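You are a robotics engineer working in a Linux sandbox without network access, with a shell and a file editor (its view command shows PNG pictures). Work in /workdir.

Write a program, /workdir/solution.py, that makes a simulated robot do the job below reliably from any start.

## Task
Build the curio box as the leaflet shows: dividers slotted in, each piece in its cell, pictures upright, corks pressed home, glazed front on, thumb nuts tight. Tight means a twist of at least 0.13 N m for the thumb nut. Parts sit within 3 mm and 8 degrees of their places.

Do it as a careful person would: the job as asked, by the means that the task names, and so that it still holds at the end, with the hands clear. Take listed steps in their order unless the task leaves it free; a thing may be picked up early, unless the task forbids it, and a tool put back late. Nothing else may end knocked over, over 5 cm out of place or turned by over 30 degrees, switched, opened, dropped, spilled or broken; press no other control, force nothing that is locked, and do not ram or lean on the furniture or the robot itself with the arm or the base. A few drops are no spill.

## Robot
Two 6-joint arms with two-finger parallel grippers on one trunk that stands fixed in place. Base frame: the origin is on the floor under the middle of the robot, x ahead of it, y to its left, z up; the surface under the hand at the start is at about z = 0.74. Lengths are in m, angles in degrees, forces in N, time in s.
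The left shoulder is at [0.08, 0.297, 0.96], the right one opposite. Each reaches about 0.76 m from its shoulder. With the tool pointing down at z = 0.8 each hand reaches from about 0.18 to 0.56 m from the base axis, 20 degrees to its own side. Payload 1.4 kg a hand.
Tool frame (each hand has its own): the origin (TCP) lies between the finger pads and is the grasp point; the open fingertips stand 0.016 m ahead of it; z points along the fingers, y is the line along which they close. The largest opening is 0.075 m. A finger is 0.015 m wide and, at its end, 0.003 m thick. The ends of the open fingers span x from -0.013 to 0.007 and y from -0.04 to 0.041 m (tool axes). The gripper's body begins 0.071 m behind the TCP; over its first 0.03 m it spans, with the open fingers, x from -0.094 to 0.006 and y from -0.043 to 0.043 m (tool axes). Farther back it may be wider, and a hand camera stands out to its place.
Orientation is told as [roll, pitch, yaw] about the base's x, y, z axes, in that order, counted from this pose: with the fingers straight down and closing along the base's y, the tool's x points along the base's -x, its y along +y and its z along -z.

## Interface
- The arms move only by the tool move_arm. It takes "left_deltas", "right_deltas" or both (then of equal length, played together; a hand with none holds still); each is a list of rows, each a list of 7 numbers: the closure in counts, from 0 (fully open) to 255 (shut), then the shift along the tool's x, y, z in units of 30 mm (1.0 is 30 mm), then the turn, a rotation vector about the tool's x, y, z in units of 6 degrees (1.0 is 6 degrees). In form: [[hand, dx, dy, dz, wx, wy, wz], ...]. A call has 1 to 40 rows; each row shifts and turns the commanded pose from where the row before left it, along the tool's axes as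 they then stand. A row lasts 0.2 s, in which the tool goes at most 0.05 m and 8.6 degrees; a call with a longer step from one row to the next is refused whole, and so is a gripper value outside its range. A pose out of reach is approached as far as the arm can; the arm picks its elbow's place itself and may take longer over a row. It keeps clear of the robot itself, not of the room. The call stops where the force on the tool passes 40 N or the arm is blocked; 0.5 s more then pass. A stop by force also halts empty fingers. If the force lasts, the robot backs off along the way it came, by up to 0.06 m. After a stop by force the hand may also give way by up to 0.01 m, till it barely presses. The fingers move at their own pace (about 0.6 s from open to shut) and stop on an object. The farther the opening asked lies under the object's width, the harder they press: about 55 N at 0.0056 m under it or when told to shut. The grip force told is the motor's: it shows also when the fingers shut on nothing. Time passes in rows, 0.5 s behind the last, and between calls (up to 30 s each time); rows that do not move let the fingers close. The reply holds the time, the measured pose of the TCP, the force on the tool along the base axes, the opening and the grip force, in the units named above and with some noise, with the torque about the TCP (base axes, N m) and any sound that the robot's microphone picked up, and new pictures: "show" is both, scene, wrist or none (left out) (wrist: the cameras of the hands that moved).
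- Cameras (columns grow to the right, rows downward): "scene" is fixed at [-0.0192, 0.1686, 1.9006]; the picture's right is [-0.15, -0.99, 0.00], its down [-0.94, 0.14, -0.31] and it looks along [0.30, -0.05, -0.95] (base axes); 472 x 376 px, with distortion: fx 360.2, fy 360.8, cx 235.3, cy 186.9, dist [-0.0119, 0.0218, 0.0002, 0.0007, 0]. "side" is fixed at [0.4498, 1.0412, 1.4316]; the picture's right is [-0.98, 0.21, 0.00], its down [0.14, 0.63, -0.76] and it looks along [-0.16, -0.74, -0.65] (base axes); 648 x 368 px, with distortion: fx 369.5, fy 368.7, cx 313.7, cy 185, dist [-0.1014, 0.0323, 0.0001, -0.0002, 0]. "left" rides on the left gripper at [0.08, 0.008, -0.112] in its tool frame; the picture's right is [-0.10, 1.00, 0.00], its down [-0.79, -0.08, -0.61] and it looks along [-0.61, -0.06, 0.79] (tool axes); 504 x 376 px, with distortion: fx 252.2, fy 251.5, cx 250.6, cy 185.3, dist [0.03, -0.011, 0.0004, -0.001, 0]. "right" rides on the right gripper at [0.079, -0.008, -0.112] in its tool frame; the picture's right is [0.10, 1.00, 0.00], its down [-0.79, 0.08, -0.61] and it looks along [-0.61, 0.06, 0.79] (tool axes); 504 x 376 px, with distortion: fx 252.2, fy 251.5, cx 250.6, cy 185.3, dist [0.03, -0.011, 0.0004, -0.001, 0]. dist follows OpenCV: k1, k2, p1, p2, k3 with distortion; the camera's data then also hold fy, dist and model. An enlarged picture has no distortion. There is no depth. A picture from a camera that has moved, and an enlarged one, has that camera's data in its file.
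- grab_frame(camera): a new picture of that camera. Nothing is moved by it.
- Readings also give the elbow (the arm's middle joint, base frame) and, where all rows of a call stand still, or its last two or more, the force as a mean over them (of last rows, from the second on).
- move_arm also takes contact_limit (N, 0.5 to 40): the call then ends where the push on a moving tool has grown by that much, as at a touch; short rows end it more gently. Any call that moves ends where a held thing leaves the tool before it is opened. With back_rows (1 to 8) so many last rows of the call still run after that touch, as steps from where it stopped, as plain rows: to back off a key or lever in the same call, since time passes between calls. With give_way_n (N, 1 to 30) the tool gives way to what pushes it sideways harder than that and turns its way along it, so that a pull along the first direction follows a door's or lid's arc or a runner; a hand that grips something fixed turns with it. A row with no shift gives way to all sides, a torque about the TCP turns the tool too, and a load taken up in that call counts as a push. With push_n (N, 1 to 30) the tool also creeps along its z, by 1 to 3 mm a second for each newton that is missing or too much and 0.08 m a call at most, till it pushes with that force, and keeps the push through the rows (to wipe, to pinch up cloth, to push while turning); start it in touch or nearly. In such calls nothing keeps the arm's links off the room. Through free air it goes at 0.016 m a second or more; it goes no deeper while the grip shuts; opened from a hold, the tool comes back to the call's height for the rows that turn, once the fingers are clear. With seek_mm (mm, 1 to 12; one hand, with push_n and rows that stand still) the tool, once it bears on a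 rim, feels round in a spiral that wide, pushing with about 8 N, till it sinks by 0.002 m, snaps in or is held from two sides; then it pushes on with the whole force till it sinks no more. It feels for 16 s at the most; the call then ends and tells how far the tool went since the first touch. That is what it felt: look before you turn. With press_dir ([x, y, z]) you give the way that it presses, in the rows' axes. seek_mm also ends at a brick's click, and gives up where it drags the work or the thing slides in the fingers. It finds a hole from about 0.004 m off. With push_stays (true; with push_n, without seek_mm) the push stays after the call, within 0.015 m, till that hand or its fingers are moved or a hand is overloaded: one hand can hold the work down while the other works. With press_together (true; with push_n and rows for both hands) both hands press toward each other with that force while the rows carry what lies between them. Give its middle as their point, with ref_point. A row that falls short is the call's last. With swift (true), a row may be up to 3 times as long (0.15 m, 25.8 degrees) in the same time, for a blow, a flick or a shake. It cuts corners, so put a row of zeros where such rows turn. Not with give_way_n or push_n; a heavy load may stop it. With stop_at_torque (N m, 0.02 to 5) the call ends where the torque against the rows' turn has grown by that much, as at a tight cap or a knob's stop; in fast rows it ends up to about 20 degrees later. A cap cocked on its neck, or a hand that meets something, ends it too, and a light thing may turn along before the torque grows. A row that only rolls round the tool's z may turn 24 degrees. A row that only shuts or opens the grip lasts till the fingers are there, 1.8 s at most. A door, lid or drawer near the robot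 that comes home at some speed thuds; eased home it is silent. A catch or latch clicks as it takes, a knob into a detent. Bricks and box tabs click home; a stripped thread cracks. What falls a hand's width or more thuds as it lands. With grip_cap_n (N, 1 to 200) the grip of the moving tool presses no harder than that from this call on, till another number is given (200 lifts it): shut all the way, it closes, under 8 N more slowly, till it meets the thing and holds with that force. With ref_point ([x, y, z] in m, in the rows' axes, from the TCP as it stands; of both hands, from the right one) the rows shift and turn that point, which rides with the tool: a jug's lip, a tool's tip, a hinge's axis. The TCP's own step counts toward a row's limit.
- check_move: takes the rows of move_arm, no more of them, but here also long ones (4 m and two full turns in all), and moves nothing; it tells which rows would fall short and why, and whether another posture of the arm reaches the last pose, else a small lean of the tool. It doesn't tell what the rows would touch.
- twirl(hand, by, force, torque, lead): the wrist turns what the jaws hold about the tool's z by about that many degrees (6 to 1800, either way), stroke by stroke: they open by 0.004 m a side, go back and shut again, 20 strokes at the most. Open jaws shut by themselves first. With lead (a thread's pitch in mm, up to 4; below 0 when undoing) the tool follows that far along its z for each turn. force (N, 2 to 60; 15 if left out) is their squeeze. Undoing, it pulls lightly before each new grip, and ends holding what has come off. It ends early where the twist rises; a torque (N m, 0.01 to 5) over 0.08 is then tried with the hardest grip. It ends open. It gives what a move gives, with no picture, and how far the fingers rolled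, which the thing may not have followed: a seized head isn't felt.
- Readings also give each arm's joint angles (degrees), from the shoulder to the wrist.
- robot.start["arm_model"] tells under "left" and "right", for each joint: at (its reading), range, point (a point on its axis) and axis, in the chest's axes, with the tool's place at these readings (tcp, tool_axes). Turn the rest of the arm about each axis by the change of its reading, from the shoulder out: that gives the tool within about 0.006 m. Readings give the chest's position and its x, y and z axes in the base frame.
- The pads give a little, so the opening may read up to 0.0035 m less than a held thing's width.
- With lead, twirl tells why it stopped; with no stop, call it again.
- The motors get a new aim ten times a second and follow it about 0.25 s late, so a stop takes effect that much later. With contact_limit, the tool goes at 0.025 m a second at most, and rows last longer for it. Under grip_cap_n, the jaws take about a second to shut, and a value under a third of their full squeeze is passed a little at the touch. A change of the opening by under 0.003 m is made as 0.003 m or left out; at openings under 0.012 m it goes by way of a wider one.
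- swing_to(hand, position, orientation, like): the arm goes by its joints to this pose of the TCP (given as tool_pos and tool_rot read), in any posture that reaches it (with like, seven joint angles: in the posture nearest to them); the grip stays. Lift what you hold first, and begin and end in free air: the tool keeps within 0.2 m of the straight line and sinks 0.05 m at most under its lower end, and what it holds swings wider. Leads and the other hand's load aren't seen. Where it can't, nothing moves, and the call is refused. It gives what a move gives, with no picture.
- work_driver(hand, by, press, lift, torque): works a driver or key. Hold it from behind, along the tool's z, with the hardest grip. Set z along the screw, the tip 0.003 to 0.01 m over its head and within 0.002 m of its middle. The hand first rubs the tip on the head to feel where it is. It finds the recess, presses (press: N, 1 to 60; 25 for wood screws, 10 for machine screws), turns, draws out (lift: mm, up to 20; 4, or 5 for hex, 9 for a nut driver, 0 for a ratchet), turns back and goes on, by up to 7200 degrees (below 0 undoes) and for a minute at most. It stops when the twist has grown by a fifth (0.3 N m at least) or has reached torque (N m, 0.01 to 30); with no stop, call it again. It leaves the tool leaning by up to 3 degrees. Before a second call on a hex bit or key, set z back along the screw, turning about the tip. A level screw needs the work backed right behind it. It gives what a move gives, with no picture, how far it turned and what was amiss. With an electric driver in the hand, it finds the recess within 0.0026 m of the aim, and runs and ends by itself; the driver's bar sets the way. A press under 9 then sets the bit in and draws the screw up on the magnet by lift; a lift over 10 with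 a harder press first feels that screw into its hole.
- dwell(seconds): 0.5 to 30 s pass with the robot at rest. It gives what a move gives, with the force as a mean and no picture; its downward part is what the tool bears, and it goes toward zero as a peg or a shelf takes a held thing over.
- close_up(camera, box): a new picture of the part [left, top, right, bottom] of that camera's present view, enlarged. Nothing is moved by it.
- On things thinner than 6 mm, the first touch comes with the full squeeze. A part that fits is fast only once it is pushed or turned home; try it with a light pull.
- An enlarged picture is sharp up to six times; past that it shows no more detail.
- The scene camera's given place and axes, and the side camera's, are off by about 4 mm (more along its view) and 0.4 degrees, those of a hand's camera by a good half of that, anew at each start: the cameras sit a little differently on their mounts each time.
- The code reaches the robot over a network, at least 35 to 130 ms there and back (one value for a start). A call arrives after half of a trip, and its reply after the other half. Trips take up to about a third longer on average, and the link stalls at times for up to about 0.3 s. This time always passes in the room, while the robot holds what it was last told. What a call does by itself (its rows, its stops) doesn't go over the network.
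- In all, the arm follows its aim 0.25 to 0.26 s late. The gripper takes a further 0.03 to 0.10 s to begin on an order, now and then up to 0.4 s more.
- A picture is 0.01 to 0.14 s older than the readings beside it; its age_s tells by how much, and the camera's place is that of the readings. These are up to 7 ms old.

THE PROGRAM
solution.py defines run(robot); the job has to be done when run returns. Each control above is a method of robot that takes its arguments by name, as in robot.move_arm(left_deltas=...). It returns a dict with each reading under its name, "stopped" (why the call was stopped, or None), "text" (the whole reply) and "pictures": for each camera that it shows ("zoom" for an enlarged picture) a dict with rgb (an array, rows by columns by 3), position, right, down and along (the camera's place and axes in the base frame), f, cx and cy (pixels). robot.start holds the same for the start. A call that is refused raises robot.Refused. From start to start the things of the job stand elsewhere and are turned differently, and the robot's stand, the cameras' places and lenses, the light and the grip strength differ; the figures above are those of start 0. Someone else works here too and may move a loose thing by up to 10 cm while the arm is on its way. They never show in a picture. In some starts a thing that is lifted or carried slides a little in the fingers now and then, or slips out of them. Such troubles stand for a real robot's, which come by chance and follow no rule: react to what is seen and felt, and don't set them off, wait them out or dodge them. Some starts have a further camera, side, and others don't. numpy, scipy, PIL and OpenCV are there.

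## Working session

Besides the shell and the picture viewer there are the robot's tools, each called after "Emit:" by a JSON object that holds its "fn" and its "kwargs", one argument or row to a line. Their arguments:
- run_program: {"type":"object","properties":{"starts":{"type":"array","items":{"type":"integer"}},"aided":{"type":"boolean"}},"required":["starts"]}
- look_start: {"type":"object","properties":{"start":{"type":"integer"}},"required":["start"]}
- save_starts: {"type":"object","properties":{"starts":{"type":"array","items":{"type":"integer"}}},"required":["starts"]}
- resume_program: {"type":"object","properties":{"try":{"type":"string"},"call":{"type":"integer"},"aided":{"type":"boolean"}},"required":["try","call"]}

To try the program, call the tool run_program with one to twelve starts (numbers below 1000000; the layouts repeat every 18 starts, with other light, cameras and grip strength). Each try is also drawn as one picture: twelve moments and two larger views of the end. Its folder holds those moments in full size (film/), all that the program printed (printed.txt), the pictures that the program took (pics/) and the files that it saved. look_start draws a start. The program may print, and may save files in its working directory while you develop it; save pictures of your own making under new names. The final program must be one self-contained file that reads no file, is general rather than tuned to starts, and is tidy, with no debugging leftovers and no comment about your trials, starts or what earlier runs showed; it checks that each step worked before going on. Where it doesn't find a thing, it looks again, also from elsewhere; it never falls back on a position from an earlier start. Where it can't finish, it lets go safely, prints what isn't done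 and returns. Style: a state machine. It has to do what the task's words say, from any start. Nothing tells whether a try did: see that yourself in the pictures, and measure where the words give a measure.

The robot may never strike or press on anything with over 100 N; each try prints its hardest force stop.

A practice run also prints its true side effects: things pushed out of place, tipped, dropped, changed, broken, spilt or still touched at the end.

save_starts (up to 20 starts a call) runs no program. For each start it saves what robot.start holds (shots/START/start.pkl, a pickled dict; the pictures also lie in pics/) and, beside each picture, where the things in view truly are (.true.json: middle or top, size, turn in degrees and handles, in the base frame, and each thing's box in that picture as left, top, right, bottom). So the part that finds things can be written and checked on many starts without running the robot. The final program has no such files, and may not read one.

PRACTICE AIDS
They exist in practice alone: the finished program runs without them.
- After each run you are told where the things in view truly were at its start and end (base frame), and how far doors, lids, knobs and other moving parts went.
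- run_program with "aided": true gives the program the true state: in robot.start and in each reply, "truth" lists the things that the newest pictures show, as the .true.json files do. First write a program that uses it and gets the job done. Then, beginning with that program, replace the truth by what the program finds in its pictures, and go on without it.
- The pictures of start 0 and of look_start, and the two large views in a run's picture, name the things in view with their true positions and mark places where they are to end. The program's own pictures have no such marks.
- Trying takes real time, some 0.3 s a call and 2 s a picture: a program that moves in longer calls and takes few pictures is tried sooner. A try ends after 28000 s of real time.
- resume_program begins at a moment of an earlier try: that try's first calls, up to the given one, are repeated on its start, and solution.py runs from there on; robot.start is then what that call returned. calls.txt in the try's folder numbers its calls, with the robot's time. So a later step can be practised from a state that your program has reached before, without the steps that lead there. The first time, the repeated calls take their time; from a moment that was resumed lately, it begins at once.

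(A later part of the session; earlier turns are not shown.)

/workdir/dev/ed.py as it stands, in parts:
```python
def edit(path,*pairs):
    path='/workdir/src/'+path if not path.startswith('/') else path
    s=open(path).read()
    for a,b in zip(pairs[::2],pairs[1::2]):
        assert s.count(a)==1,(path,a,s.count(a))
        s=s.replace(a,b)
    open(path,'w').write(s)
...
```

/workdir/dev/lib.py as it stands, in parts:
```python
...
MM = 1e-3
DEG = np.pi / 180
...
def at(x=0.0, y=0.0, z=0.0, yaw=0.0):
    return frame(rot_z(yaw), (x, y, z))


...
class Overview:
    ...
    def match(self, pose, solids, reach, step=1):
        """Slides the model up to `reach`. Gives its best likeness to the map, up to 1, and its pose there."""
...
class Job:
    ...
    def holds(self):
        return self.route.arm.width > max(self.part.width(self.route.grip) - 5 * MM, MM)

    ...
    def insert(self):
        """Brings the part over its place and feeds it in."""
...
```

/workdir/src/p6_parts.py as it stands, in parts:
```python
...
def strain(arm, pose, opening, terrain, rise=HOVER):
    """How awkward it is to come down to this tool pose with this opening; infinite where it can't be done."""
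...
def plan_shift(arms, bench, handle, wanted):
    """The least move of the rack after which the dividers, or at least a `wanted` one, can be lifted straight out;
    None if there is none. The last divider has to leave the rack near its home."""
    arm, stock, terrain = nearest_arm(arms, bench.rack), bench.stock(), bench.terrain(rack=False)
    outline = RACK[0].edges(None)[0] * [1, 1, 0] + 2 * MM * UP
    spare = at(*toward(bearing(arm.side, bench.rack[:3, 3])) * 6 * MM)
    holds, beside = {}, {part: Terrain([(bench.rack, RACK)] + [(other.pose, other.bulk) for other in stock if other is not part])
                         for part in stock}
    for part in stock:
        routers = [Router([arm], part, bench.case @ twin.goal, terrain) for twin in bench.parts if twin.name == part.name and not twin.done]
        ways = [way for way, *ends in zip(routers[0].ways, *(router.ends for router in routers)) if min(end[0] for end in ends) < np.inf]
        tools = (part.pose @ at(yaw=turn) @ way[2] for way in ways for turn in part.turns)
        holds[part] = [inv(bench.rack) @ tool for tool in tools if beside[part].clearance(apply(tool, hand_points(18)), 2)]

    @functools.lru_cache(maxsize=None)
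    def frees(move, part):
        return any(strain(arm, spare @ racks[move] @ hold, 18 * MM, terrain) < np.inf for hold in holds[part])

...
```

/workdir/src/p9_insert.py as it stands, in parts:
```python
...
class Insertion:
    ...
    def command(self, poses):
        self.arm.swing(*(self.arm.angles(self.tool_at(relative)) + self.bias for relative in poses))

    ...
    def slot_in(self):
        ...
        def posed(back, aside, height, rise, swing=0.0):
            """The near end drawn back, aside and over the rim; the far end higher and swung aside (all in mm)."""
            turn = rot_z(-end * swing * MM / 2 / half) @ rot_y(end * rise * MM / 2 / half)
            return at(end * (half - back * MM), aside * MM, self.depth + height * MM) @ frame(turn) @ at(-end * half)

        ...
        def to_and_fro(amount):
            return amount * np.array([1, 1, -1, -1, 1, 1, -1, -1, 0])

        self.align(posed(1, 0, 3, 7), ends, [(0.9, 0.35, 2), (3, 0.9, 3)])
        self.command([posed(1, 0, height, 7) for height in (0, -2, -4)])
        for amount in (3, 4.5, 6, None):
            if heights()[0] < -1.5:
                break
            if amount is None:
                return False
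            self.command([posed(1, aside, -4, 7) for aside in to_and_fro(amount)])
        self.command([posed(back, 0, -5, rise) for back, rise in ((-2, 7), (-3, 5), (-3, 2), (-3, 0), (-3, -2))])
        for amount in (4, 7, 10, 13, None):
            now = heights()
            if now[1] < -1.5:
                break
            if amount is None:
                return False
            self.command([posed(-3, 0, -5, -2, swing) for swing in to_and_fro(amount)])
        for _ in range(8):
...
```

```bash
cd /workdir; cat > /tmp/e3.py <<'EOF'
import sys; sys.path.insert(0,'dev')
from ed import *
edit('p9_insert.py','''        self.command([posed(back, 0, -5, rise) for back, rise in ((-2, 7), (-3, 5), (-3, 2), (-3, 0), (-3, -2))])''',
'''        self.command([posed(back, 0, height, rise) for back, height, rise in ((0, -6, 7), (-2, -8, 7), (-3, -9, 6), (-3, -9, 4), (-3, -9, 2))])''',
'''            if amount is None:
                return False
            self.command([posed(-3, 0, -5, -2, swing)''','''            if amount is None or now[0] > -1:
                return False
            self.command([posed(-3, 0, -9, 2, swing)''')
edit('p6_parts.py','''        return any(strain(arm, spare @ racks[move] @ hold, 18 * MM, terrain) < np.inf for hold in holds[part])''',
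'''        return all(any(strain(arm, spare @ racks[move] @ at(yaw=turn * DEG) @ hold, 18 * MM, terrain) < np.inf for hold in holds[part])
                   for turn in (-2.5, 2.5))''','* 6 * MM)\n    holds','* 4 * MM)\n    holds')
EOF
python3 /tmp/e3.py; echo '{"max": 120}' > dev/config.json; bash dev/build.sh; cd dev; python3 t57.py 1 3 4 5 7 9 12 17
```

```text
1 SHIFT [-21.  15. -24.] bank -14 lean 20 c9 5s | r ins c8 l48 s40 b4 | r ins c4 l30 s38 b0 | r ins c4 l30 s38 b0 | r ins c6 l48 s41 b0
3 SHIFT [ -0. -15.  20.] bank 0 lean 20 c3 4s | r ins c8 l40 s-39 b4 | r ins c5 l30 s-38 b0 | r ins c5 l20 s-36 b0 | r ins c6 l48 s-41 b0
4 SHIFT [-42.   0. -28.] bank -21 lean 20 c12 5s | r ins c8 l48 s40 b4 | r sta c12 l30 s38 b0 | r ins c7 l48 s41 b0 | SHIFT [-35.   0. -24.] bank 0 lean 30 c3 1s | r ins c5 l30 s38 b0
5 SHIFT [  0.   0. -24.] bank 0 lean 20 c2 3s | r ins c7 l48 s40 b0 | r ins c6 l48 s41 b0 | r ins c5 l30 s38 b0 | r ins c5 l40 s40 b0
7 SHIFT [  0.  -0. -16.] bank 0 lean 48 c4 4s | r ins c9 l48 s40 b4 | r sta c16 l48 s41 b0 | r sta c16 l48 s41 b0 | r ins c10 l48 s41 b0
9 SHIFT [  0.   0. -40.] bank -7 lean 20 c6 5s | r ins c7 l48 s40 b0 | r ins c5 l30 s38 b0 | r ins c7 l40 s40 b4 | SHIFT [-21.   0. -24.] bank -7 lean 20 c5 2s | r ins c7 l20 s36 b4
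12 SHIFT [  0.  -0. -24.] bank -7 lean 20 c5 2s | r ins c7 l48 s40 b0 | r sta c12 l30 s38 b0 | r ins c6 l40 s40 b0 | r ins c6 l48 s41 b0
17 SHIFT [  0.  -0. -20.] bank -7 lean 20 c5 2s | r ins c8 l48 s40 b4 | r sta c12 l30 s38 b0 | r ins c6 l40 s40 b0 | r ins c6 l48 s41 b0
```

Emit:
{"fn": "run_program", "kwargs": {
  "starts": [18,19,20,21,22,23,25,26,27,30,34,35],
  "aided": true
}}

```text
start 18: the program ran to its end; ended at 1838 s after 1251 calls; force stops 0; side effects: none; picture: runs/043_start18/film.png
truly, at the start (base frame, m): black curio case middle [0.34, 0.237, 0.769], turned -96.0 degrees; long divider middle [0.501, -0.095, 0.762], turned -90.0 degrees; short divider middle [0.467, -0.015, 0.762], turned -90.0 degrees; short divider middle [0.467, -0.175, 0.762], turned -90.0 degrees; short divider middle [0.433, -0.095, 0.762], turned -90.0 degrees; red pigment jar middle [0.199, 0.138, 0.751], turned -116.0 degrees; blue pigment jar middle [0.271, -0.177, 0.751], turned -17.0 degrees; green pigment jar middle [0.292, -0.305, 0.751], turned -122.0 degrees; red cotton reel middle [0.189, 0.007, 0.755], turned 137.0 degrees; black cotton reel middle [0.343, -0.164, 0.755], turned -175.0 degrees; fish picture block middle [0.322, 0.033, 0.753], turned -164.0 degrees; bee picture block middle [0.585, -0.002, 0.753], turned 110.0 degrees; watch picture block middle [0.367, -0.059, 0.753], turned -81.0 degrees; glazed front middle [0.285, 0.56, 0.753], turned -90.0 degrees; cork stopper middle [0.211, 0.083, 0.748], turned -7.0 degrees; cork stopper middle [0.204, 0.272, 0.748], turned 49.0 degrees
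truly, at the end (base frame, m): black curio case middle [0.34, 0.237, 0.769], turned -96.0 degrees; long divider middle [0.34, 0.237, 0.764], turned -96.0 degrees; short divider middle [0.347, 0.301, 0.764], turned -6.0 degrees; short divider middle [0.333, 0.173, 0.764], turned 174.0 degrees; short divider middle [0.34, 0.237, 0.764], turned -6.0 degrees; red pigment jar middle [0.312, 0.273, 0.758], turned -49.0 degrees; blue pigment jar middle [0.383, 0.329, 0.758], turned 52.0 degrees; green pigment jar middle [0.361, 0.138, 0.758], turned 21.0 degrees; red cotton reel middle [0.189, 0.007, 0.755], turned 137.0 degrees; black cotton reel middle [0.343, -0.164, 0.755], turned -175.0 degrees; fish picture block middle [0.322, 0.033, 0.753], turned -164.0 degrees; bee picture block middle [0.585, -0.002, 0.753], turned 110.0 degrees; watch picture block middle [0.367, -0.059, 0.753], turned -81.0 degrees; glazed front middle [0.285, 0.56, 0.753], turned -90.0 degrees; cork stopper middle [0.312, 0.273, 0.772], turned 16.0 degrees; cork stopper middle [0.18, 0.19, 0.748], turned 47.0 degrees
cork: it doesn't go in
cork: the jaws haven't shut on it
Not done: cork, red reel, black reel, watch block, bee block, fish block, glazed front, thumb nut, thumb nut, thumb nut, thumb nut

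start 19: the program ran to its end; ended at 2847 s after 2293 calls; force stops 0; side effects: none; picture: runs/043_start19/film.png
truly, at the start (base frame, m): black curio case middle [0.492, 0.011, 0.769], turned -91.0 degrees; long divider middle [0.685, -0.329, 0.762], turned -99.0 degrees; short divider middle [0.664, -0.245, 0.762], turned -99.0 degrees; short divider middle [0.64, -0.403, 0.762], turned -99.0 degrees; short divider middle [0.618, -0.318, 0.762], turned -99.0 degrees; red pigment jar middle [0.36, -0.479, 0.751], turned 126.0 degrees; blue pigment jar middle [0.368, 0.02, 0.751], turned -31.0 degrees; green pigment jar middle [0.337, -0.392, 0.751], turned 176.0 degrees; red cotton reel middle [0.518, -0.185, 0.755], turned 83.0 degrees; black cotton reel middle [0.354, -0.227, 0.755], turned -13.0 degrees; fish picture block middle [0.465, -0.174, 0.753], turned 86.0 degrees; bee picture block middle [0.499, -0.348, 0.753], turned -162.0 degrees; watch picture block middle [0.42, -0.24, 0.753], turned -70.0 degrees; glazed front middle [0.434, 0.337, 0.753], turned -87.0 degrees; cork stopper middle [0.518, -0.278, 0.748], turned -124.0 degrees; cork stopper middle [0.41, -0.358, 0.748], turned 156.0 degrees
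truly, at the end (base frame, m): black curio case middle [0.458, 0.028, 0.769], turned -96.0 degrees; long divider middle [0.458, 0.028, 0.764], turned -96.0 degrees; short divider middle [0.451, -0.036, 0.764], turned 174.0 degrees; short divider middle [0.458, 0.028, 0.764], turned 174.0 degrees; short divider middle [0.465, 0.091, 0.764], turned 174.0 degrees; red pigment jar middle [0.43, 0.063, 0.758], turned 151.0 degrees; blue pigment jar middle [0.501, 0.12, 0.758], turned 24.0 degrees; green pigment jar middle [0.48, -0.071, 0.758], turned -174.0 degrees; red cotton reel middle [0.486, -0.007, 0.761], turned 63.0 degrees; black cotton reel middle [0.416, -0.064, 0.761], turned -33.0 degrees; fish picture block middle [0.423, 0.0, 0.759], turned -96.0 degrees; bee picture block middle [0.493, 0.056, 0.759], turned -95.0 degrees; watch picture block middle [0.437, 0.127, 0.759], turned -96.0 degrees; glazed front middle [0.458, 0.027, 0.796], turned 84.0 degrees; cork stopper middle [0.43, 0.063, 0.772], turned -85.0 degrees; cork stopper middle [0.48, -0.071, 0.772], turned -179.0 degrees
thumb nut: it doesn't go in
thumb nut: it doesn't go in
thumb nut: it doesn't go in
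thumb nut: it doesn't go in
thumb nut: it doesn't go in
The curio box is built.

start 20: the program ran to its end; ended at 2106 s after 1793 calls; force stops 0; side effects: none; picture: runs/043_start20/film.png
truly, at the start (base frame, m): black curio case middle [0.401, 0.146, 0.769], turned -90.0 degrees; long divider middle [0.551, -0.195, 0.762], turned -90.0 degrees; short divider middle [0.517, -0.115, 0.762], turned -90.0 degrees; short divider middle [0.517, -0.275, 0.762], turned -90.0 degrees; short divider middle [0.483, -0.195, 0.762], turned -90.0 degrees; red pigment jar middle [0.262, 0.016, 0.751], turned -115.0 degrees; blue pigment jar middle [0.617, -0.306, 0.751], turned 141.0 degrees; green pigment jar middle [0.261, -0.293, 0.751], turned -92.0 degrees; red cotton reel middle [0.322, -0.086, 0.755], turned -12.0 degrees; black cotton reel middle [0.238, -0.227, 0.755], turned -1.0 degrees; fish picture block middle [0.386, -0.096, 0.753], turned -7.0 degrees; bee picture block middle [0.635, -0.077, 0.753], turned -47.0 degrees; watch picture block middle [0.418, -0.369, 0.753], turned -19.0 degrees; glazed front middle [0.33, 0.453, 0.753], turned -89.0 degrees; cork stopper middle [0.332, -0.138, 0.748], turned 33.0 degrees; cork stopper middle [0.431, -0.192, 0.748], turned -149.0 degrees
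truly, at the end (base frame, m): black curio case middle [0.403, 0.146, 0.769], turned -91.0 degrees; long divider middle [0.402, 0.146, 0.764], turned -91.0 degrees; short divider middle [0.402, 0.146, 0.764], turned 179.0 degrees; short divider middle [0.402, 0.082, 0.764], turned 179.0 degrees; short divider middle [0.403, 0.21, 0.764], turned 179.0 degrees; red pigment jar middle [0.372, 0.179, 0.758], turned -56.0 degrees; blue pigment jar middle [0.436, 0.242, 0.758], turned -87.0 degrees; green pigment jar middle [0.434, 0.05, 0.758], turned -3.0 degrees; red cotton reel middle [0.434, 0.114, 0.761], turned 63.0 degrees; black cotton reel middle [0.37, 0.05, 0.761], turned -76.0 degrees; fish picture block middle [0.37, 0.114, 0.759], turned -90.0 degrees; bee picture block middle [0.435, 0.178, 0.759], turned -91.0 degrees; watch picture block middle [0.372, 0.242, 0.759], turned -90.0 degrees; glazed front middle [0.403, 0.146, 0.796], turned 89.0 degrees; cork stopper middle [0.436, 0.242, 0.772], turned 90.0 degrees; cork stopper middle [0.372, 0.179, 0.772], turned -106.0 degrees
thumb nut: it doesn't go in
thumb nut: it doesn't go in
thumb nut: it doesn't go in
thumb nut: it doesn't go in
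thumb nut: it doesn't go in
thumb nut: it doesn't go in
thumb nut: the jaws have missed the nut
thumb nut: the jaws have missed the nut
thumb nut: the jaws have missed the nut
thumb nut: the jaws have missed the nut
thumb nut: the jaws have missed the nut
Not done: thumb nut, thumb nut

start 21: the program ran to its end; ended at 3004 s after 2604 calls; force stops 0; side effects: none; picture: runs/043_start21/film.png
truly, at the start (base frame, m): black curio case middle [0.453, 0.036, 0.769], turned -97.0 degrees; long divider middle [0.645, -0.341, 0.762], turned -90.0 degrees; short divider middle [0.611, -0.261, 0.762], turned -90.0 degrees; short divider middle [0.611, -0.421, 0.762], turned -90.0 degrees; short divider middle [0.577, -0.342, 0.762], turned -90.0 degrees; red pigment jar middle [0.383, -0.154, 0.751], turned 0.0 degrees; blue pigment jar middle [0.438, -0.166, 0.751], turned -58.0 degrees; green pigment jar middle [0.451, -0.406, 0.751], turned 170.0 degrees; red cotton reel middle [0.497, -0.222, 0.755], turned -67.0 degrees; black cotton reel middle [0.493, -0.154, 0.755], turned 38.0 degrees; fish picture block middle [0.723, -0.283, 0.753], turned -20.0 degrees; bee picture block middle [0.426, -0.33, 0.753], turned 118.0 degrees; watch picture block middle [0.484, -0.348, 0.753], turned -178.0 degrees; glazed front middle [0.426, 0.37, 0.753], turned -92.0 degrees; cork stopper middle [0.386, -0.21, 0.748], turned 67.0 degrees; cork stopper middle [0.328, -0.079, 0.748], turned -18.0 degrees
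truly, at the end (base frame, m): black curio case middle [0.445, 0.038, 0.769], turned -97.0 degrees; long divider middle [0.445, 0.038, 0.764], turned 83.0 degrees; short divider middle [0.446, 0.038, 0.764], turned -7.0 degrees; short divider middle [0.437, -0.025, 0.764], turned -7.0 degrees; short divider middle [0.453, 0.101, 0.764], turned -7.0 degrees; red pigment jar middle [0.418, 0.074, 0.758], turned 53.0 degrees; blue pigment jar middle [0.489, 0.13, 0.758], turned -7.0 degrees; red cotton reel middle [0.473, 0.003, 0.761], turned 0.0 degrees; black cotton reel middle [0.401, -0.052, 0.761], turned 90.0 degrees; fish picture block middle [0.41, 0.011, 0.759], turned -97.0 degrees; bee picture block middle [0.481, 0.065, 0.759], turned -97.0 degrees; watch picture block middle [0.426, 0.138, 0.759], turned -97.0 degrees; glazed front middle [0.446, 0.039, 0.796], turned 83.0 degrees; cork stopper middle [0.465, -0.06, 0.772], turned 89.0 degrees; cork stopper middle [0.489, 0.13, 0.772], turned 34.0 degrees; cork stopper middle [0.418, 0.075, 0.772], turned 177.0 degrees
long divider: it doesn't go in
long divider: it doesn't go in
long divider: it doesn't go in
long divider: it doesn't go in
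short divider: it doesn't go in
cork: it doesn't go in
cork: it doesn't go in
thumb nut: it doesn't go in
thumb nut: it doesn't go in
thumb nut: it doesn't go in
The curio box is built.

start 22: the program ran to its end; ended at 369 s after 356 calls; force stops 0; side effects: none; picture: runs/043_start22/film.png
truly, at the start (base frame, m): black curio case middle [0.522, 0.135, 0.769], turned -89.0 degrees; long divider middle [0.713, -0.172, 0.762], turned -83.0 degrees; short divider middle [0.669, -0.097, 0.762], turned -83.0 degrees; short divider middle [0.689, -0.256, 0.762], turned -83.0 degrees; short divider middle [0.645, -0.181, 0.762], turned -83.0 degrees; red pigment jar middle [0.411, 0.155, 0.751], turned 84.0 degrees; blue pigment jar middle [0.357, -0.145, 0.751], turned 59.0 degrees; green pigment jar middle [0.551, -0.33, 0.751], turned -77.0 degrees; red cotton reel middle [0.403, -0.264, 0.755], turned -17.0 degrees; black cotton reel middle [0.538, -0.231, 0.755], turned -163.0 degrees; fish picture block middle [0.496, -0.063, 0.753], turned -65.0 degrees; bee picture block middle [0.786, -0.138, 0.753], turned 161.0 degrees; watch picture block middle [0.494, -0.153, 0.753], turned 55.0 degrees; glazed front middle [0.478, 0.522, 0.753], turned -91.0 degrees; cork stopper middle [0.559, -0.185, 0.748], turned -151.0 degrees; cork stopper middle [0.4, -0.059, 0.748], turned 110.0 degrees
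truly, at the end (base frame, m): black curio case middle [0.52, 0.134, 0.769], turned -90.0 degrees; long divider middle [0.52, 0.134, 0.764], turned -90.0 degrees; short divider middle [0.707, -0.109, 0.762], turned -118.0 degrees; short divider middle [0.631, -0.25, 0.762], turned -118.0 degrees; short divider middle [0.52, 0.198, 0.764], turned -180.0 degrees; red pigment jar middle [0.411, 0.155, 0.751], turned 84.0 degrees; blue pigment jar middle [0.357, -0.145, 0.751], turned 59.0 degrees; green pigment jar middle [0.551, -0.33, 0.751], turned -77.0 degrees; red cotton reel middle [0.403, -0.264, 0.755], turned -17.0 degrees; black cotton reel middle [0.538, -0.231, 0.755], turned -163.0 degrees; fish picture block middle [0.496, -0.063, 0.753], turned -65.0 degrees; bee picture block middle [0.786, -0.138, 0.753], turned 161.0 degrees; watch picture block middle [0.494, -0.153, 0.753], turned 55.0 degrees; glazed front middle [0.478, 0.522, 0.753], turned -91.0 degrees; cork stopper middle [0.559, -0.185, 0.748], turned -151.0 degrees; cork stopper middle [0.4, -0.059, 0.748], turned 110.0 degrees
short divider: the hand's camera doesn't show the case where it was
short divider: the right arm has no free way
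short divider: the right arm has no free way
short divider: the right arm has no free way
short divider: the right arm has no free way
short divider: the right arm has no free way
short divider: the right arm has no free way
short divider: the right arm has no free way
short divider: the right arm has no free way
short divider: the right arm has no free way
short divider: the right arm has no free way
Not done: short divider, short divider, blue jar, red jar, green jar, cork, cork, cork, red reel, black reel, watch block, bee block, fish block, glazed front, thumb nut, thumb nut, thumb nut, thumb nut

start 23: the program ran to its end; ended at 1166 s after 1062 calls; force stops 0; side effects: none; picture: runs/043_start23/film.png
truly, at the start (base frame, m): black curio case middle [0.498, 0.091, 0.769], turned -90.0 degrees; long divider middle [0.642, -0.26, 0.762], turned -89.0 degrees; short divider middle [0.606, -0.181, 0.762], turned -89.0 degrees; short divider middle [0.609, -0.341, 0.762], turned -89.0 degrees; short divider middle [0.574, -0.261, 0.762], turned -89.0 degrees; red pigment jar middle [0.461, -0.345, 0.751], turned 47.0 degrees; blue pigment jar middle [0.362, 0.075, 0.751], turned 46.0 degrees; green pigment jar middle [0.751, -0.175, 0.751], turned -155.0 degrees; red cotton reel middle [0.39, -0.249, 0.755], turned 129.0 degrees; black cotton reel middle [0.362, -0.371, 0.755], turned -178.0 degrees; fish picture block middle [0.359, -0.009, 0.753], turned 78.0 degrees; bee picture block middle [0.7, -0.367, 0.753], turned -109.0 degrees; watch picture block middle [0.467, -0.428, 0.753], turned -23.0 degrees; glazed front middle [0.431, 0.418, 0.753], turned -91.0 degrees; cork stopper middle [0.444, -0.096, 0.748], turned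 -72.0 degrees; cork stopper middle [0.384, -0.316, 0.748], turned -100.0 degrees
truly, at the end (base frame, m): black curio case middle [0.496, 0.092, 0.769], turned -91.0 degrees; long divider middle [0.496, 0.092, 0.764], turned -91.0 degrees; short divider middle [0.639, -0.185, 0.762], turned -111.0 degrees; short divider middle [0.569, -0.33, 0.755], turned -109.0 degrees; short divider middle [0.497, 0.156, 0.764], turned 179.0 degrees; red pigment jar middle [0.461, -0.345, 0.751], turned 47.0 degrees; blue pigment jar middle [0.362, 0.075, 0.751], turned 46.0 degrees; green pigment jar middle [0.751, -0.175, 0.751], turned -155.0 degrees; red cotton reel middle [0.39, -0.249, 0.755], turned 129.0 degrees; black cotton reel middle [0.362, -0.371, 0.755], turned -178.0 degrees; fish picture block middle [0.359, -0.009, 0.753], turned 78.0 degrees; bee picture block middle [0.7, -0.367, 0.753], turned -109.0 degrees; watch picture block middle [0.467, -0.428, 0.753], turned -23.0 degrees; glazed front middle [0.431, 0.418, 0.753], turned -91.0 degrees; cork stopper middle [0.444, -0.096, 0.748], turned -72.0 degrees; cork stopper middle [0.384, -0.316, 0.748], turned -100.0 degrees
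short divider: it doesn't go in
short divider: it doesn't go in
short divider: it doesn't go in
short divider: it doesn't go in
short divider: it doesn't go in
short divider: it doesn't go in
short divider: it doesn't go in
short divider: it doesn't go in
short divider: it doesn't go in
short divider: it doesn't go in
short divider: it doesn't go in
short divider: it doesn't go in
short divider: it doesn't go in
short divider: it doesn't go in
short divider: it doesn't go in
Not done: short divider, short divider, blue jar, red jar, green jar, cork, cork, cork, red reel, black reel, watch block, bee block, fish block, glazed front, thumb nut, thumb nut, thumb nut, thumb nut

start 25: the program ran to its end; ended at 2671 s after 2323 calls; force stops 0; side effects: none; picture: runs/043_start25/film.png
truly, at the start (base frame, m): black curio case middle [0.479, 0.217, 0.769], turned -95.0 degrees; long divider middle [0.655, -0.14, 0.762], turned -90.0 degrees; short divider middle [0.621, -0.06, 0.762], turned -90.0 degrees; short divider middle [0.622, -0.22, 0.762], turned -90.0 degrees; short divider middle [0.587, -0.14, 0.762], turned -90.0 degrees; red pigment jar middle [0.365, -0.069, 0.751], turned 28.0 degrees; blue pigment jar middle [0.346, -0.127, 0.751], turned 101.0 degrees; green pigment jar middle [0.44, -0.015, 0.751], turned -49.0 degrees; red cotton reel middle [0.358, -0.227, 0.755], turned 104.0 degrees; black cotton reel middle [0.341, -0.177, 0.755], turned 132.0 degrees; fish picture block middle [0.518, -0.024, 0.753], turned -41.0 degrees; bee picture block middle [0.423, -0.16, 0.753], turned 23.0 degrees; watch picture block middle [0.414, -0.299, 0.753], turned 20.0 degrees; glazed front middle [0.421, 0.538, 0.753], turned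 -84.0 degrees; cork stopper middle [0.513, -0.255, 0.748], turned 47.0 degrees; cork stopper middle [0.351, 0.342, 0.748], turned 38.0 degrees
truly, at the end (base frame, m): black curio case middle [0.476, 0.218, 0.769], turned -97.0 degrees; long divider middle [0.476, 0.218, 0.764], turned -97.0 degrees; short divider middle [0.468, 0.154, 0.764], turned 173.0 degrees; short divider middle [0.476, 0.218, 0.764], turned 173.0 degrees; short divider middle [0.483, 0.281, 0.764], turned 173.0 degrees; red pigment jar middle [0.448, 0.253, 0.758], turned 81.0 degrees; blue pigment jar middle [0.519, 0.31, 0.758], turned 157.0 degrees; green pigment jar middle [0.496, 0.119, 0.758], turned -9.0 degrees; red cotton reel middle [0.504, 0.183, 0.761], turned 170.0 degrees; black cotton reel middle [0.433, 0.126, 0.761], turned -161.0 degrees; fish picture block middle [0.44, 0.189, 0.759], turned -96.0 degrees; bee picture block middle [0.512, 0.246, 0.759], turned -97.0 degrees; watch picture block middle [0.456, 0.316, 0.759], turned -97.0 degrees; glazed front middle [0.475, 0.218, 0.796], turned 83.0 degrees; cork stopper middle [0.496, 0.119, 0.772], turned 127.0 degrees; cork stopper middle [0.519, 0.31, 0.772], turned 30.0 degrees
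short divider: the right arm stopped: it fell short
short divider: the right arm stopped: it fell short
short divider: it doesn't go in
short divider: it doesn't go in
short divider: it doesn't go in
short divider: it doesn't go in
short divider: it doesn't go in
thumb nut: it doesn't go in
thumb nut: it doesn't go in
thumb nut: it doesn't go in
thumb nut: it doesn't go in
thumb nut: it doesn't go in
thumb nut: it doesn't go in
thumb nut: it doesn't go in
thumb nut: it doesn't go in
thumb nut: it doesn't go in
thumb nut: it doesn't go in
thumb nut: it doesn't go in
Not done: thumb nut, thumb nut

start 26: the program ran to its end; ended at 2466 s after 2237 calls; force stops 0; side effects: none; picture: runs/043_start26/film.png
truly, at the start (base frame, m): black curio case middle [0.46, 0.093, 0.769], turned -90.0 degrees; long divider middle [0.592, -0.258, 0.762], turned -90.0 degrees; short divider middle [0.558, -0.178, 0.762], turned -90.0 degrees; short divider middle [0.559, -0.338, 0.762], turned -90.0 degrees; short divider middle [0.524, -0.258, 0.762], turned -90.0 degrees; red pigment jar middle [0.309, -0.145, 0.751], turned -19.0 degrees; blue pigment jar middle [0.349, 0.019, 0.751], turned 40.0 degrees; green pigment jar middle [0.704, -0.291, 0.751], turned 153.0 degrees; red cotton reel middle [0.462, -0.099, 0.755], turned 127.0 degrees; black cotton reel middle [0.426, -0.322, 0.755], turned 146.0 degrees; fish picture block middle [0.659, -0.142, 0.753], turned 99.0 degrees; bee picture block middle [0.39, -0.178, 0.753], turned -150.0 degrees; watch picture block middle [0.358, -0.322, 0.753], turned 20.0 degrees; glazed front middle [0.382, 0.416, 0.753], turned -94.0 degrees; cork stopper middle [0.322, -0.203, 0.748], turned -156.0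 degrees; cork stopper middle [0.428, -0.45, 0.748], turned 138.0 degrees
truly, at the end (base frame, m): black curio case middle [0.458, 0.093, 0.769], turned -91.0 degrees; long divider middle [0.458, 0.093, 0.764], turned -91.0 degrees; short divider middle [0.46, 0.157, 0.764], turned 179.0 degrees; short divider middle [0.457, 0.029, 0.764], turned -1.0 degrees; short divider middle [0.459, 0.093, 0.764], turned 179.0 degrees; red pigment jar middle [0.428, 0.126, 0.758], turned 54.0 degrees; blue pigment jar middle [0.493, 0.188, 0.758], turned 38.0 degrees; green pigment jar middle [0.489, -0.003, 0.758], turned 151.0 degrees; red cotton reel middle [0.49, 0.06, 0.761], turned -174.0 degrees; black cotton reel middle [0.423, -0.002, 0.761], turned 144.0 degrees; fish picture block middle [0.426, 0.062, 0.759], turned -91.0 degrees; bee picture block middle [0.491, 0.125, 0.759], turned -91.0 degrees; watch picture block middle [0.429, 0.19, 0.759], turned -91.0 degrees; glazed front middle [0.459, 0.094, 0.796], turned 89.0 degrees; cork stopper middle [0.493, 0.188, 0.772], turned -93.0 degrees; cork stopper middle [0.428, 0.126, 0.772], turned -135.0 degrees
short divider: it doesn't go in
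thumb nut: it doesn't go in
The curio box is built.

start 27: the program ran to its end; ended at 2950 s after 2419 calls; force stops 0; side effects: none; picture: runs/043_start27/film.png
truly, at the start (base frame, m): black curio case middle [0.481, 0.041, 0.769], turned -93.0 degrees; long divider middle [0.67, -0.317, 0.762], turned -82.0 degrees; short divider middle [0.626, -0.243, 0.762], turned -82.0 degrees; short divider middle [0.647, -0.401, 0.762], turned -82.0 degrees; short divider middle [0.603, -0.326, 0.762], turned -82.0 degrees; red pigment jar middle [0.435, -0.22, 0.751], turned 112.0 degrees; blue pigment jar middle [0.375, -0.282, 0.751], turned -143.0 degrees; green pigment jar middle [0.38, -0.457, 0.751], turned 46.0 degrees; red cotton reel middle [0.319, -0.386, 0.755], turned 46.0 degrees; black cotton reel middle [0.516, -0.352, 0.755], turned -49.0 degrees; fish picture block middle [0.356, -0.158, 0.753], turned -43.0 degrees; bee picture block middle [0.382, -0.372, 0.753], turned -117.0 degrees; watch picture block middle [0.353, -0.075, 0.753], turned 0.0 degrees; glazed front middle [0.44, 0.357, 0.753], turned -94.0 degrees; cork stopper middle [0.484, -0.188, 0.748], turned 72.0 degrees; cork stopper middle [0.354, 0.002, 0.748], turned -158.0 degrees
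truly, at the end (base frame, m): black curio case middle [0.478, 0.043, 0.769], turned -92.0 degrees; long divider middle [0.479, 0.043, 0.764], turned -92.0 degrees; short divider middle [0.479, 0.042, 0.764], turned 178.0 degrees; short divider middle [0.476, -0.021, 0.764], turned 178.0 degrees; short divider middle [0.481, 0.107, 0.764], turned 178.0 degrees; red pigment jar middle [0.449, 0.077, 0.758], turned -175.0 degrees; blue pigment jar middle [0.515, 0.137, 0.758], turned -56.0 degrees; green pigment jar middle [0.507, -0.054, 0.758], turned 74.0 degrees; red cotton reel middle [0.51, 0.01, 0.761], turned 105.0 degrees; black cotton reel middle [0.442, -0.051, 0.761], turned -51.0 degrees; fish picture block middle [0.445, 0.012, 0.759], turned -92.0 degrees; bee picture block middle [0.512, 0.074, 0.759], turned -92.0 degrees; watch picture block middle [0.451, 0.14, 0.759], turned -93.0 degrees; glazed front middle [0.478, 0.043, 0.796], turned 87.0 degrees; cork stopper middle [0.507, -0.054, 0.772], turned 85.0 degrees; cork stopper middle [0.515, 0.137, 0.772], turned -116.0 degrees
short divider: it doesn't go in
short divider: it doesn't go in
thumb nut: it doesn't go in
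thumb nut: it doesn't go in
thumb nut: it doesn't go in
thumb nut: it doesn't go in
thumb nut: it doesn't go in
The curio box is built.

start 30: the program ran to its end; ended at 1033 s after 1018 calls; force stops 0; side effects: none; picture: runs/043_start30/film.png
truly, at the start (base frame, m): black curio case middle [0.482, 0.132, 0.769], turned -93.0 degrees; long divider middle [0.66, -0.22, 0.762], turned -88.0 degrees; short divider middle [0.624, -0.141, 0.762], turned -88.0 degrees; short divider middle [0.629, -0.301, 0.762], turned -88.0 degrees; short divider middle [0.592, -0.222, 0.762], turned -88.0 degrees; red pigment jar middle [0.416, -0.267, 0.751], turned 21.0 degrees; blue pigment jar middle [0.342, 0.013, 0.751], turned 167.0 degrees; green pigment jar middle [0.401, -0.188, 0.751], turned -118.0 degrees; red cotton reel middle [0.445, -0.322, 0.755], turned -151.0 degrees; black cotton reel middle [0.528, -0.104, 0.755], turned 174.0 degrees; fish picture block middle [0.353, -0.093, 0.753], turned -146.0 degrees; bee picture block middle [0.755, -0.199, 0.753], turned -73.0 degrees; watch picture block middle [0.417, -0.386, 0.753], turned 102.0 degrees; glazed front middle [0.423, 0.454, 0.753], turned -88.0 degrees; cork stopper middle [0.355, 0.109, 0.748], turned -152.0 degrees; cork stopper middle [0.351, -0.216, 0.748], turned -36.0 degrees
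truly, at the end (base frame, m): black curio case middle [0.48, 0.132, 0.769], turned -94.0 degrees; long divider middle [0.48, 0.132, 0.764], turned -94.0 degrees; short divider middle [0.476, 0.068, 0.764], turned 176.0 degrees; short divider middle [0.48, 0.132, 0.764], turned 176.0 degrees; short divider middle [0.485, 0.196, 0.764], turned 176.0 degrees; red pigment jar middle [0.451, 0.167, 0.758], turned 47.0 degrees; blue pigment jar middle [0.519, 0.226, 0.758], turned -137.0 degrees; green pigment jar middle [0.506, 0.035, 0.758], turned -168.0 degrees; red cotton reel middle [0.51, 0.099, 0.761], turned -109.0 degrees; black cotton reel middle [0.442, 0.039, 0.761], turned -131.0 degrees; fish picture block middle [0.353, -0.093, 0.753], turned -146.0 degrees; bee picture block middle [0.755, -0.199, 0.753], turned -73.0 degrees; watch picture block middle [0.417, -0.386, 0.753], turned 102.0 degrees; glazed front middle [0.423, 0.454, 0.753], turned -88.0 degrees; cork stopper middle [0.519, 0.226, 0.772], turned -125.0 degrees; cork stopper middle [0.506, 0.035, 0.772], turned -67.0 degrees
short divider: it doesn't go in
short divider: it doesn't go in
watch block: it is out of reach
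watch block: it is out of reach
watch block: it is out of reach
watch block: it is out of reach
Not done: watch block, bee block, fish block, glazed front, thumb nut, thumb nut, thumb nut, thumb nut

start 34: the program ran to its end; ended at 1822 s after 1716 calls; force stops 0; side effects: none; picture: runs/043_start34/film.png
truly, at the start (base frame, m): black curio case middle [0.485, 0.022, 0.769], turned -84.0 degrees; long divider middle [0.642, -0.321, 0.762], turned -89.0 degrees; short divider middle [0.607, -0.242, 0.762], turned -89.0 degrees; short divider middle [0.61, -0.402, 0.762], turned -89.0 degrees; short divider middle [0.574, -0.322, 0.762], turned -89.0 degrees; red pigment jar middle [0.501, -0.167, 0.751], turned -129.0 degrees; blue pigment jar middle [0.753, -0.404, 0.751], turned 83.0 degrees; green pigment jar middle [0.437, -0.294, 0.751], turned -27.0 degrees; red cotton reel middle [0.418, -0.225, 0.755], turned -122.0 degrees; black cotton reel middle [0.389, -0.336, 0.755], turned -178.0 degrees; fish picture block middle [0.365, -0.052, 0.753], turned 10.0 degrees; bee picture block middle [0.751, -0.232, 0.753], turned -161.0 degrees; watch picture block middle [0.414, -0.399, 0.753], turned -118.0 degrees; glazed front middle [0.44, 0.349, 0.753], turned -86.0 degrees; cork stopper middle [0.362, 0.105, 0.748], turned 36.0 degrees; cork stopper middle [0.37, -0.108, 0.748], turned 19.0 degrees
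truly, at the end (base frame, m): black curio case middle [0.498, -0.075, 0.769], turned -98.0 degrees; long divider middle [0.498, -0.076, 0.764], turned 82.0 degrees; short divider middle [0.498, -0.076, 0.764], turned -8.0 degrees; short divider middle [0.49, -0.139, 0.764], turned -8.0 degrees; short divider middle [0.507, -0.012, 0.764], turned -8.0 degrees; red pigment jar middle [0.471, -0.04, 0.758], turned -80.0 degrees; blue pigment jar middle [0.543, 0.015, 0.758], turned 168.0 degrees; green pigment jar middle [0.517, -0.175, 0.758], turned -39.0 degrees; red cotton reel middle [0.526, -0.112, 0.761], turned -146.0 degrees; black cotton reel middle [0.454, -0.166, 0.761], turned 174.0 degrees; fish picture block middle [0.462, -0.103, 0.759], turned -98.0 degrees; bee picture block middle [0.534, -0.049, 0.759], turned -98.0 degrees; watch picture block middle [0.48, 0.024, 0.759], turned -98.0 degrees; glazed front middle [0.499, -0.075, 0.796], turned 82.0 degrees; cork stopper middle [0.543, 0.015, 0.772], turned 14.0 degrees; cork stopper middle [0.471, -0.04, 0.772], turned -9.0 degrees
short divider: it doesn't go in
short divider: it doesn't go in
thumb nut: the jaws have missed the nut
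thumb nut: the jaws have missed the nut
thumb nut: the jaws have missed the nut
thumb nut: the jaws have missed the nut
thumb nut: the jaws have missed the nut
thumb nut: the jaws have missed the nut
thumb nut: the jaws have missed the nut
thumb nut: the jaws have missed the nut
thumb nut: the jaws have missed the nut
thumb nut: the jaws have missed the nut
thumb nut: the right arm stopped: stopped in row 6 (right hand): the held thing left the tool; the commanded pose is now the measured one
Not done: thumb nut, thumb nut, thumb nut

start 35: the program ran to its end; ended at 1119 s after 1082 calls; force stops 0; side effects: none; picture: runs/043_start35/film.png
truly, at the start (base frame, m): black curio case middle [0.48, 0.125, 0.769], turned -89.0 degrees; long divider middle [0.651, -0.195, 0.762], turned -90.0 degrees; short divider middle [0.617, -0.115, 0.762], turned -90.0 degrees; short divider middle [0.617, -0.275, 0.762], turned -90.0 degrees; short divider middle [0.583, -0.195, 0.762], turned -90.0 degrees; red pigment jar middle [0.371, -0.031, 0.751], turned 69.0 degrees; blue pigment jar middle [0.366, -0.106, 0.751], turned -175.0 degrees; green pigment jar middle [0.365, 0.03, 0.751], turned 134.0 degrees; red cotton reel middle [0.4, -0.214, 0.755], turned -140.0 degrees; black cotton reel middle [0.48, -0.343, 0.755], turned 164.0 degrees; fish picture block middle [0.716, -0.329, 0.753], turned -158.0 degrees; bee picture block middle [0.454, -0.275, 0.753], turned -103.0 degrees; watch picture block middle [0.755, -0.119, 0.753], turned 147.0 degrees; glazed front middle [0.417, 0.466, 0.753], turned -86.0 degrees; cork stopper middle [0.351, 0.091, 0.748], turned 147.0 degrees; cork stopper middle [0.338, -0.239, 0.748], turned -5.0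 degrees
truly, at the end (base frame, m): black curio case middle [0.479, 0.126, 0.769], turned -90.0 degrees; long divider middle [0.479, 0.126, 0.764], turned -90.0 degrees; short divider middle [0.479, 0.062, 0.764], turned 180.0 degrees; short divider middle [0.479, 0.125, 0.764], turned 180.0 degrees; short divider middle [0.479, 0.19, 0.764], turned 180.0 degrees; red pigment jar middle [0.447, 0.159, 0.758], turned 122.0 degrees; blue pigment jar middle [0.511, 0.222, 0.758], turned -115.0 degrees; green pigment jar middle [0.511, 0.03, 0.758], turned 164.0 degrees; red cotton reel middle [0.511, 0.093, 0.761], turned -65.0 degrees; black cotton reel middle [0.446, 0.03, 0.761], turned -120.0 degrees; fish picture block middle [0.716, -0.329, 0.753], turned -158.0 degrees; bee picture block middle [0.454, -0.275, 0.753], turned -103.0 degrees; watch picture block middle [0.684, -0.224, 0.753], turned 138.0 degrees; glazed front middle [0.417, 0.466, 0.753], turned -86.0 degrees; cork stopper middle [0.511, 0.222, 0.772], turned 176.0 degrees; cork stopper middle [0.511, 0.03, 0.772], turned -34.0 degrees
short divider: it doesn't go in
short divider: it doesn't go in
short divider: it doesn't go in
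cork: it doesn't go in
cork: it doesn't go in
watch block: it is out of reach
watch block: it is out of reach
watch block: it is out of reach
Not done: watch block, bee block, fish block, glazed front, thumb nut, thumb nut, thumb nut, thumb nut
```

```bash
cd /workdir; cat > dev/tr.py <<'EOF'
import sys,re,glob
# tr.py RUN PART [fail|ok|all] [max] : compact look sequences of insert states
run,part=sys.argv[1:3]; which=(sys.argv+['fail'])[3]; mx=int((sys.argv+[0,99])[4]) if len(sys.argv)>4 else 99
for d in sorted(glob.glob(f'/workdir/runs/{run}*')):
    L=open(d+'/log.txt').read().split('\n== '); n=0
    for blk in L:
        h=blk.split('\n')[0]
        if h.startswith('insert') and part in h:
            bad='TROUBLE' in blk
            if which=='all' or bad==(which=='fail'):
                n+=1
                if n>mx: continue
                print('##',d.split('/')[-1],' '.join(h.split()[1:7]),'FAIL' if bad else 'ok')
                for l in blk.split('\n')[1:]:
                    m=re.match(r'  look \[(.*?)\] \((.*?) .*?\) (.*)',l)
                    if m: print('   ',m.group(1),' s',m.group(2)[1:],'F',m.group(3))
                    elif re.match(r'  (in hand|over)|TROUBLE',l): print(l[:100])
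EOF
python3 dev/tr.py 043 divider fail 1
```

```text
## 043_start21 long divider call 88 t 135 FAIL
  over [-0.1 0.5 0.4 | -0.1 -0.1 -0.0] (0.84 548)
    -11.6 2.1 76.7 | 0.3 -0.2 -0.5  s .81 F [-2.3 -0.4 -1.1]
    -1.8 -4.6 46.6 | -0.3 -1.9 -0.3  s .84 F [0.0 -0.5 0.5]
    1.8 0.2 42.4 | 0.0 -1.5 0.2  s .85 F [1.7 1.3 0.9]
    2.5 0.5 37.1 | 0.0 -1.6 0.3  s .86 F [0.5 0.2 0.1]
    3.0 -0.1 34.1 | -0.3 -1.6 0.6  s .86 F [3.1 0.7 0.3]
    4.5 -0.4 33.0 | -0.4 -1.9 0.4  s .87 F [-0.2 -0.1 0.5]
    4.5 0.4 33.3 | -0.3 -1.9 0.6  s .86 F [3.1 2.4 0.1]
    4.7 0.3 32.6 | -0.3 -2.2 0.5  s .85 F [-1.1 -0.3 0.3]
    4.8 -3.6 33.8 | -0.9 -1.7 0.0  s .84 F [0.2 -0.2 0.6]
TROUBLE long divider it doesn't go in
## 043_start22 short divider call 296 t 306 FAIL
  over [0.8 1.5 -1.2 | 0.6 -0.2 0.6] (0.90 591)
    3.1 2.6 71.2 | 0.1 -3.2 1.2  s .83 F [-0.6 -1.3 0.4]
    -4.3 1.3 44.4 | 0.1 3.1 0.9  s .79 F [-4.4 -7.8 0.3]
    -0.9 -0.8 44.6 | -0.3 2.9 0.2  s .79 F [0.7 -0.5 -0.4]
    -1.3 0.9 41.0 | -0.1 3.2 -0.2  s .79 F [-3.1 -6.1 0.9]
    -1.7 -0.3 45.0 | -0.2 3.3 -0.1  s .80 F [0.0 -1.5 0.9]
    -0.1 -0.4 41.6 | -0.0 3.1 0.2  s .79 F [-0.5 -0.3 1.2]
    0.2 -1.0 34.9 | 0.1 3.1 0.2  s .79 F [-0.8 -0.8 0.5]
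    0.4 -0.5 31.3 | 0.3 2.3 -0.2  s .77 F [-1.1 -0.9 -0.8]
    0.2 -0.4 21.8 | 0.8 1.0 -0.2  s .76 F [-0.9 -2.1 -0.3]
    0.1 -0.7 12.7 | 1.1 0.4 -1.0  s .76 F [-1.0 -2.2 1.6]
TROUBLE short divider the hand's camera doesn't show the case where it was
## 043_start23 short divider call 145 t 181 FAIL
  over [-2.0 -1.1 1.3 | 0.5 0.0 0.2] (0.87 482)
    6.2 -1.1 74.9 | -0.3 -0.1 0.8  s .89 F [-2.0 -2.0 -0.2]
    -1.5 0.0 43.6 | -0.4 3.1 0.6  s .89 F [-0.2 -3.2 1.7]
    -0.5 1.6 43.1 | 0.1 3.0 -0.3  s .89 F [0.2 1.9 0.1]
    -1.6 0.2 43.1 | 0.1 3.4 0.0  s .89 F [-3.6 -7.8 0.7]
    -1.1 0.7 36.1 | 0.4 3.3 0.1  s .85 F [-0.3 -3.3 -0.3]
    2.4 -1.5 33.7 | 0.2 2.4 -0.5  s .87 F [0.8 2.4 1.1]
    0.7 -1.4 33.8 | 0.2 2.6 -0.5  s .87 F [-3.5 -6.5 0.3]
    -0.7 -1.6 34.2 | -0.1 2.3 -0.3  s .86 F [-4.0 -9.6 1.5]
    -0.7 -1.6 34.4 | -0.1 2.1 -0.5  s .88 F [-4.7 -8.7 0.6]
    -0.7 -1.8 34.4 | -0.6 2.1 -0.3  s .89 F [-2.2 -4.4 0.3]
TROUBLE short divider it doesn't go in
## 043_start25 short divider call 276 t 278 FAIL
  over [-1.8 -0.5 -0.1 | 0.6 0.1 0.6] (0.78 566)
    3.4 -3.6 76.1 | 0.0 -0.9 1.0  s .85 F [4.1 9.9 0.6]
TROUBLE short divider the right arm stopped: it fell short
## 043_start26 short divider call 207 t 216 FAIL
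  over [0.9 0.9 0.2 | 0.2 -0.0 0.6] (0.87 910)
    -1.3 -0.3 77.4 | -0.1 -0.4 0.7  s .84 F [-1.9 -1.7 -0.5]
    -2.2 2.9 41.7 | -0.1 2.9 0.9  s .80 F [2.5 1.4 -0.4]
    -1.2 -1.6 48.2 | -0.3 3.1 -0.2  s .81 F [1.0 0.4 1.1]
    -2.8 0.6 44.0 | -0.2 3.5 -0.1  s .80 F [2.4 3.4 0.5]
    -0.3 0.2 41.5 | -0.0 3.0 0.1  s .80 F [-5.4 -8.5 -1.3]
    -1.2 0.3 41.9 | 0.3 3.1 0.1  s .80 F [-4.3 -5.9 0.5]
    -1.2 0.1 44.4 | 0.1 3.2 -0.1  s .81 F [-0.2 0.4 0.7]
    -0.3 0.5 36.1 | 0.2 3.1 -0.0  s .78 F [-0.5 -1.5 -0.7]
    1.1 -1.1 33.4 | 0.7 2.6 -0.1  s .79 F [-1.9 -3.0 0.7]
    -0.2 -1.3 33.4 | 0.9 2.7 0.4  s .78 F [-2.0 -2.6 1.3]
    -1.9 -1.3 33.4 | 0.3 2.9 0.2  s .80 F [2.3 2.8 1.1]
    -1.8 -0.6 33.6 | 0.4 2.7 -0.0  s .79 F [-1.6 -2.6 1.5]
    -1.6 -1.5 33.7 | 0.2 2.6 -0.1  s .79 F [-5.3 -7.0 0.5]
TROUBLE short divider it doesn't go in
## 043_start27 short divider call 202 t 244 FAIL
  over [-0.9 0.1 0.4 | 0.2 0.0 0.1] (0.89 675)
    0.7 0.6 69.0 | 0.2 -0.9 0.7  s .78 F [0.8 1.4 0.5]
    -1.3 1.1 44.7 | -0.5 3.2 0.5  s .75 F [2.7 4.1 -0.1]
    -0.8 1.2 42.7 | 0.3 2.9 -0.1  s .74 F [-1.9 -5.0 1.1]
    -1.1 0.6 42.4 | -0.0 3.3 -0.2  s .74 F [-0.8 -2.2 0.5]
    -0.9 0.0 42.5 | -0.1 3.0 -0.1  s .75 F [0.1 -1.0 1.3]
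    -1.1 -0.7 36.3 | -0.1 3.1 -0.1  s .75 F [0.5 1.5 1.6]
    -0.3 -1.2 33.6 | 0.0 2.7 -0.2  s .74 F [-1.2 -2.7 -0.6]
    -2.0 -1.3 33.6 | -0.1 2.8 -0.3  s .76 F [-2.3 -3.8 1.1]
    -2.2 -1.3 33.7 | -0.3 2.7 -0.4  s .73 F [-0.7 -2.7 0.6]
    -1.9 -1.5 34.1 | -0.5 2.3 -0.4  s .76 F [-0.7 -2.2 1.0]
    -2.7 -1.6 33.9 | -1.0 2.5 -0.4  s .74 F [-0.7 -3.4 1.4]
TROUBLE short divider it doesn't go in
## 043_start30 short divider call 393 t 394 FAIL
  over [0.8 0.3 -1.5 | 0.6 0.0 0.3] (0.92 637)
    -0.1 1.0 73.1 | 0.2 -0.5 0.9  s .73 F [-1.6 -1.7 -0.1]
    -2.9 0.6 46.9 | -0.5 3.1 1.2  s .69 F [0.1 0.4 0.3]
    0.9 -1.3 43.5 | 0.2 3.0 0.3  s .67 F [0.4 -1.0 0.4]
    -1.2 -0.8 42.3 | -0.0 3.2 -0.2  s .68 F [-0.2 -0.2 1.1]
    -1.0 0.9 43.1 | -0.2 3.1 -0.2  s .68 F [0.2 -0.8 1.3]
    -1.9 -0.2 43.2 | -0.3 3.2 -0.1  s .67 F [-0.7 -0.3 0.4]
    -1.1 0.8 42.8 | -0.2 3.1 -0.1  s .71 F [1.9 0.1 0.4]
    -2.0 1.1 41.1 | 0.2 3.2 -0.2  s .71 F [0.3 0.3 1.0]
    -0.8 0.5 41.2 | 0.3 3.0 0.1  s .70 F [-0.3 0.1 1.0]
    -0.2 -0.9 35.2 | 0.2 2.9 0.3  s .68 F [0.3 -0.5 0.5]
    1.7 -1.5 33.4 | 0.3 2.5 -0.1  s .67 F [-1.8 -2.0 1.0]
    1.8 -0.7 33.3 | 0.1 2.6 -0.3  s .69 F [-4.1 -7.1 0.4]
    -0.3 -0.3 33.4 | 0.1 2.6 -0.3  s .68 F [-0.9 -2.7 0.6]
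    -0.1 -1.1 33.7 | -0.3 2.3 -0.3  s .70 F [-2.6 -5.9 2.0]
    -0.7 -1.6 33.8 | -0.3 2.4 -0.3  s .68 F [-0.5 -1.8 1.4]
TROUBLE short divider it doesn't go in
## 043_start34 short divider call 159 t 201 FAIL
  over [-0.9 -0.3 -0.5 | 0.1 0.0 0.1] (0.87 697)
    2.8 -0.4 79.0 | 0.1 -0.2 0.1  s .87 F [-0.5 -0.4 0.3]
    1.0 -1.4 43.3 | -0.2 -2.9 0.1  s .88 F [-5.7 -6.9 -0.5]
    1.6 0.4 45.9 | 0.4 -3.4 -0.1  s .87 F [-0.6 0.1 0.9]
    1.3 -0.2 41.4 | -0.2 -3.2 -0.2  s .85 F [4.6 4.1 -0.7]
    2.0 0.2 36.8 | -0.1 -3.4 -0.2  s .85 F [0.3 -0.7 1.0]
    0.1 1.3 33.4 | -0.4 -2.6 -0.2  s .84 F [-1.8 -1.7 0.3]
    1.8 1.0 33.3 | -0.1 -2.9 -0.8  s .86 F [-5.5 -5.6 1.4]
    2.8 0.3 32.9 | -0.1 -3.3 -0.9  s .84 F [-2.5 -2.6 2.2]
    3.3 0.5 33.0 | -0.4 -3.3 -0.7  s .85 F [2.3 3.3 1.5]
    2.7 0.1 33.2 | -0.2 -3.4 -1.1  s .85 F [2.8 3.5 1.4]
TROUBLE short divider it doesn't go in
## 043_start35 short divider call 148 t 180 FAIL
  over [-0.0 -0.1 0.3 | 0.0 -0.0 -0.0] (0.89 726)
    1.2 -1.0 79.4 | -0.2 -0.2 0.4  s .88 F [0.0 0.3 0.3]
    -2.8 1.0 46.6 | -0.4 3.1 0.1  s .87 F [-0.1 -0.6 0.2]
    -1.5 -0.5 43.6 | -0.6 3.2 0.3  s .86 F [1.0 -0.4 0.7]
    0.3 0.5 34.3 | -0.1 3.0 0.2  s .86 F [-4.6 -4.8 0.6]
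    0.5 -1.3 33.4 | 0.2 2.7 -0.3  s .85 F [-5.1 -7.2 2.0]
    -1.8 -1.3 33.3 | 0.3 2.9 -0.0  s .86 F [1.3 1.4 2.6]
    -3.3 -1.2 33.3 | -0.0 3.0 -0.3  s .85 F [-4.6 -5.8 0.8]
    -3.3 -1.4 33.5 | -0.2 2.8 -0.4  s .85 F [-4.5 -6.0 1.2]
    -3.7 -1.4 33.6 | -0.1 2.8 -0.4  s .86 F [-4.1 -5.5 1.2]
TROUBLE short divider it doesn't go in
```

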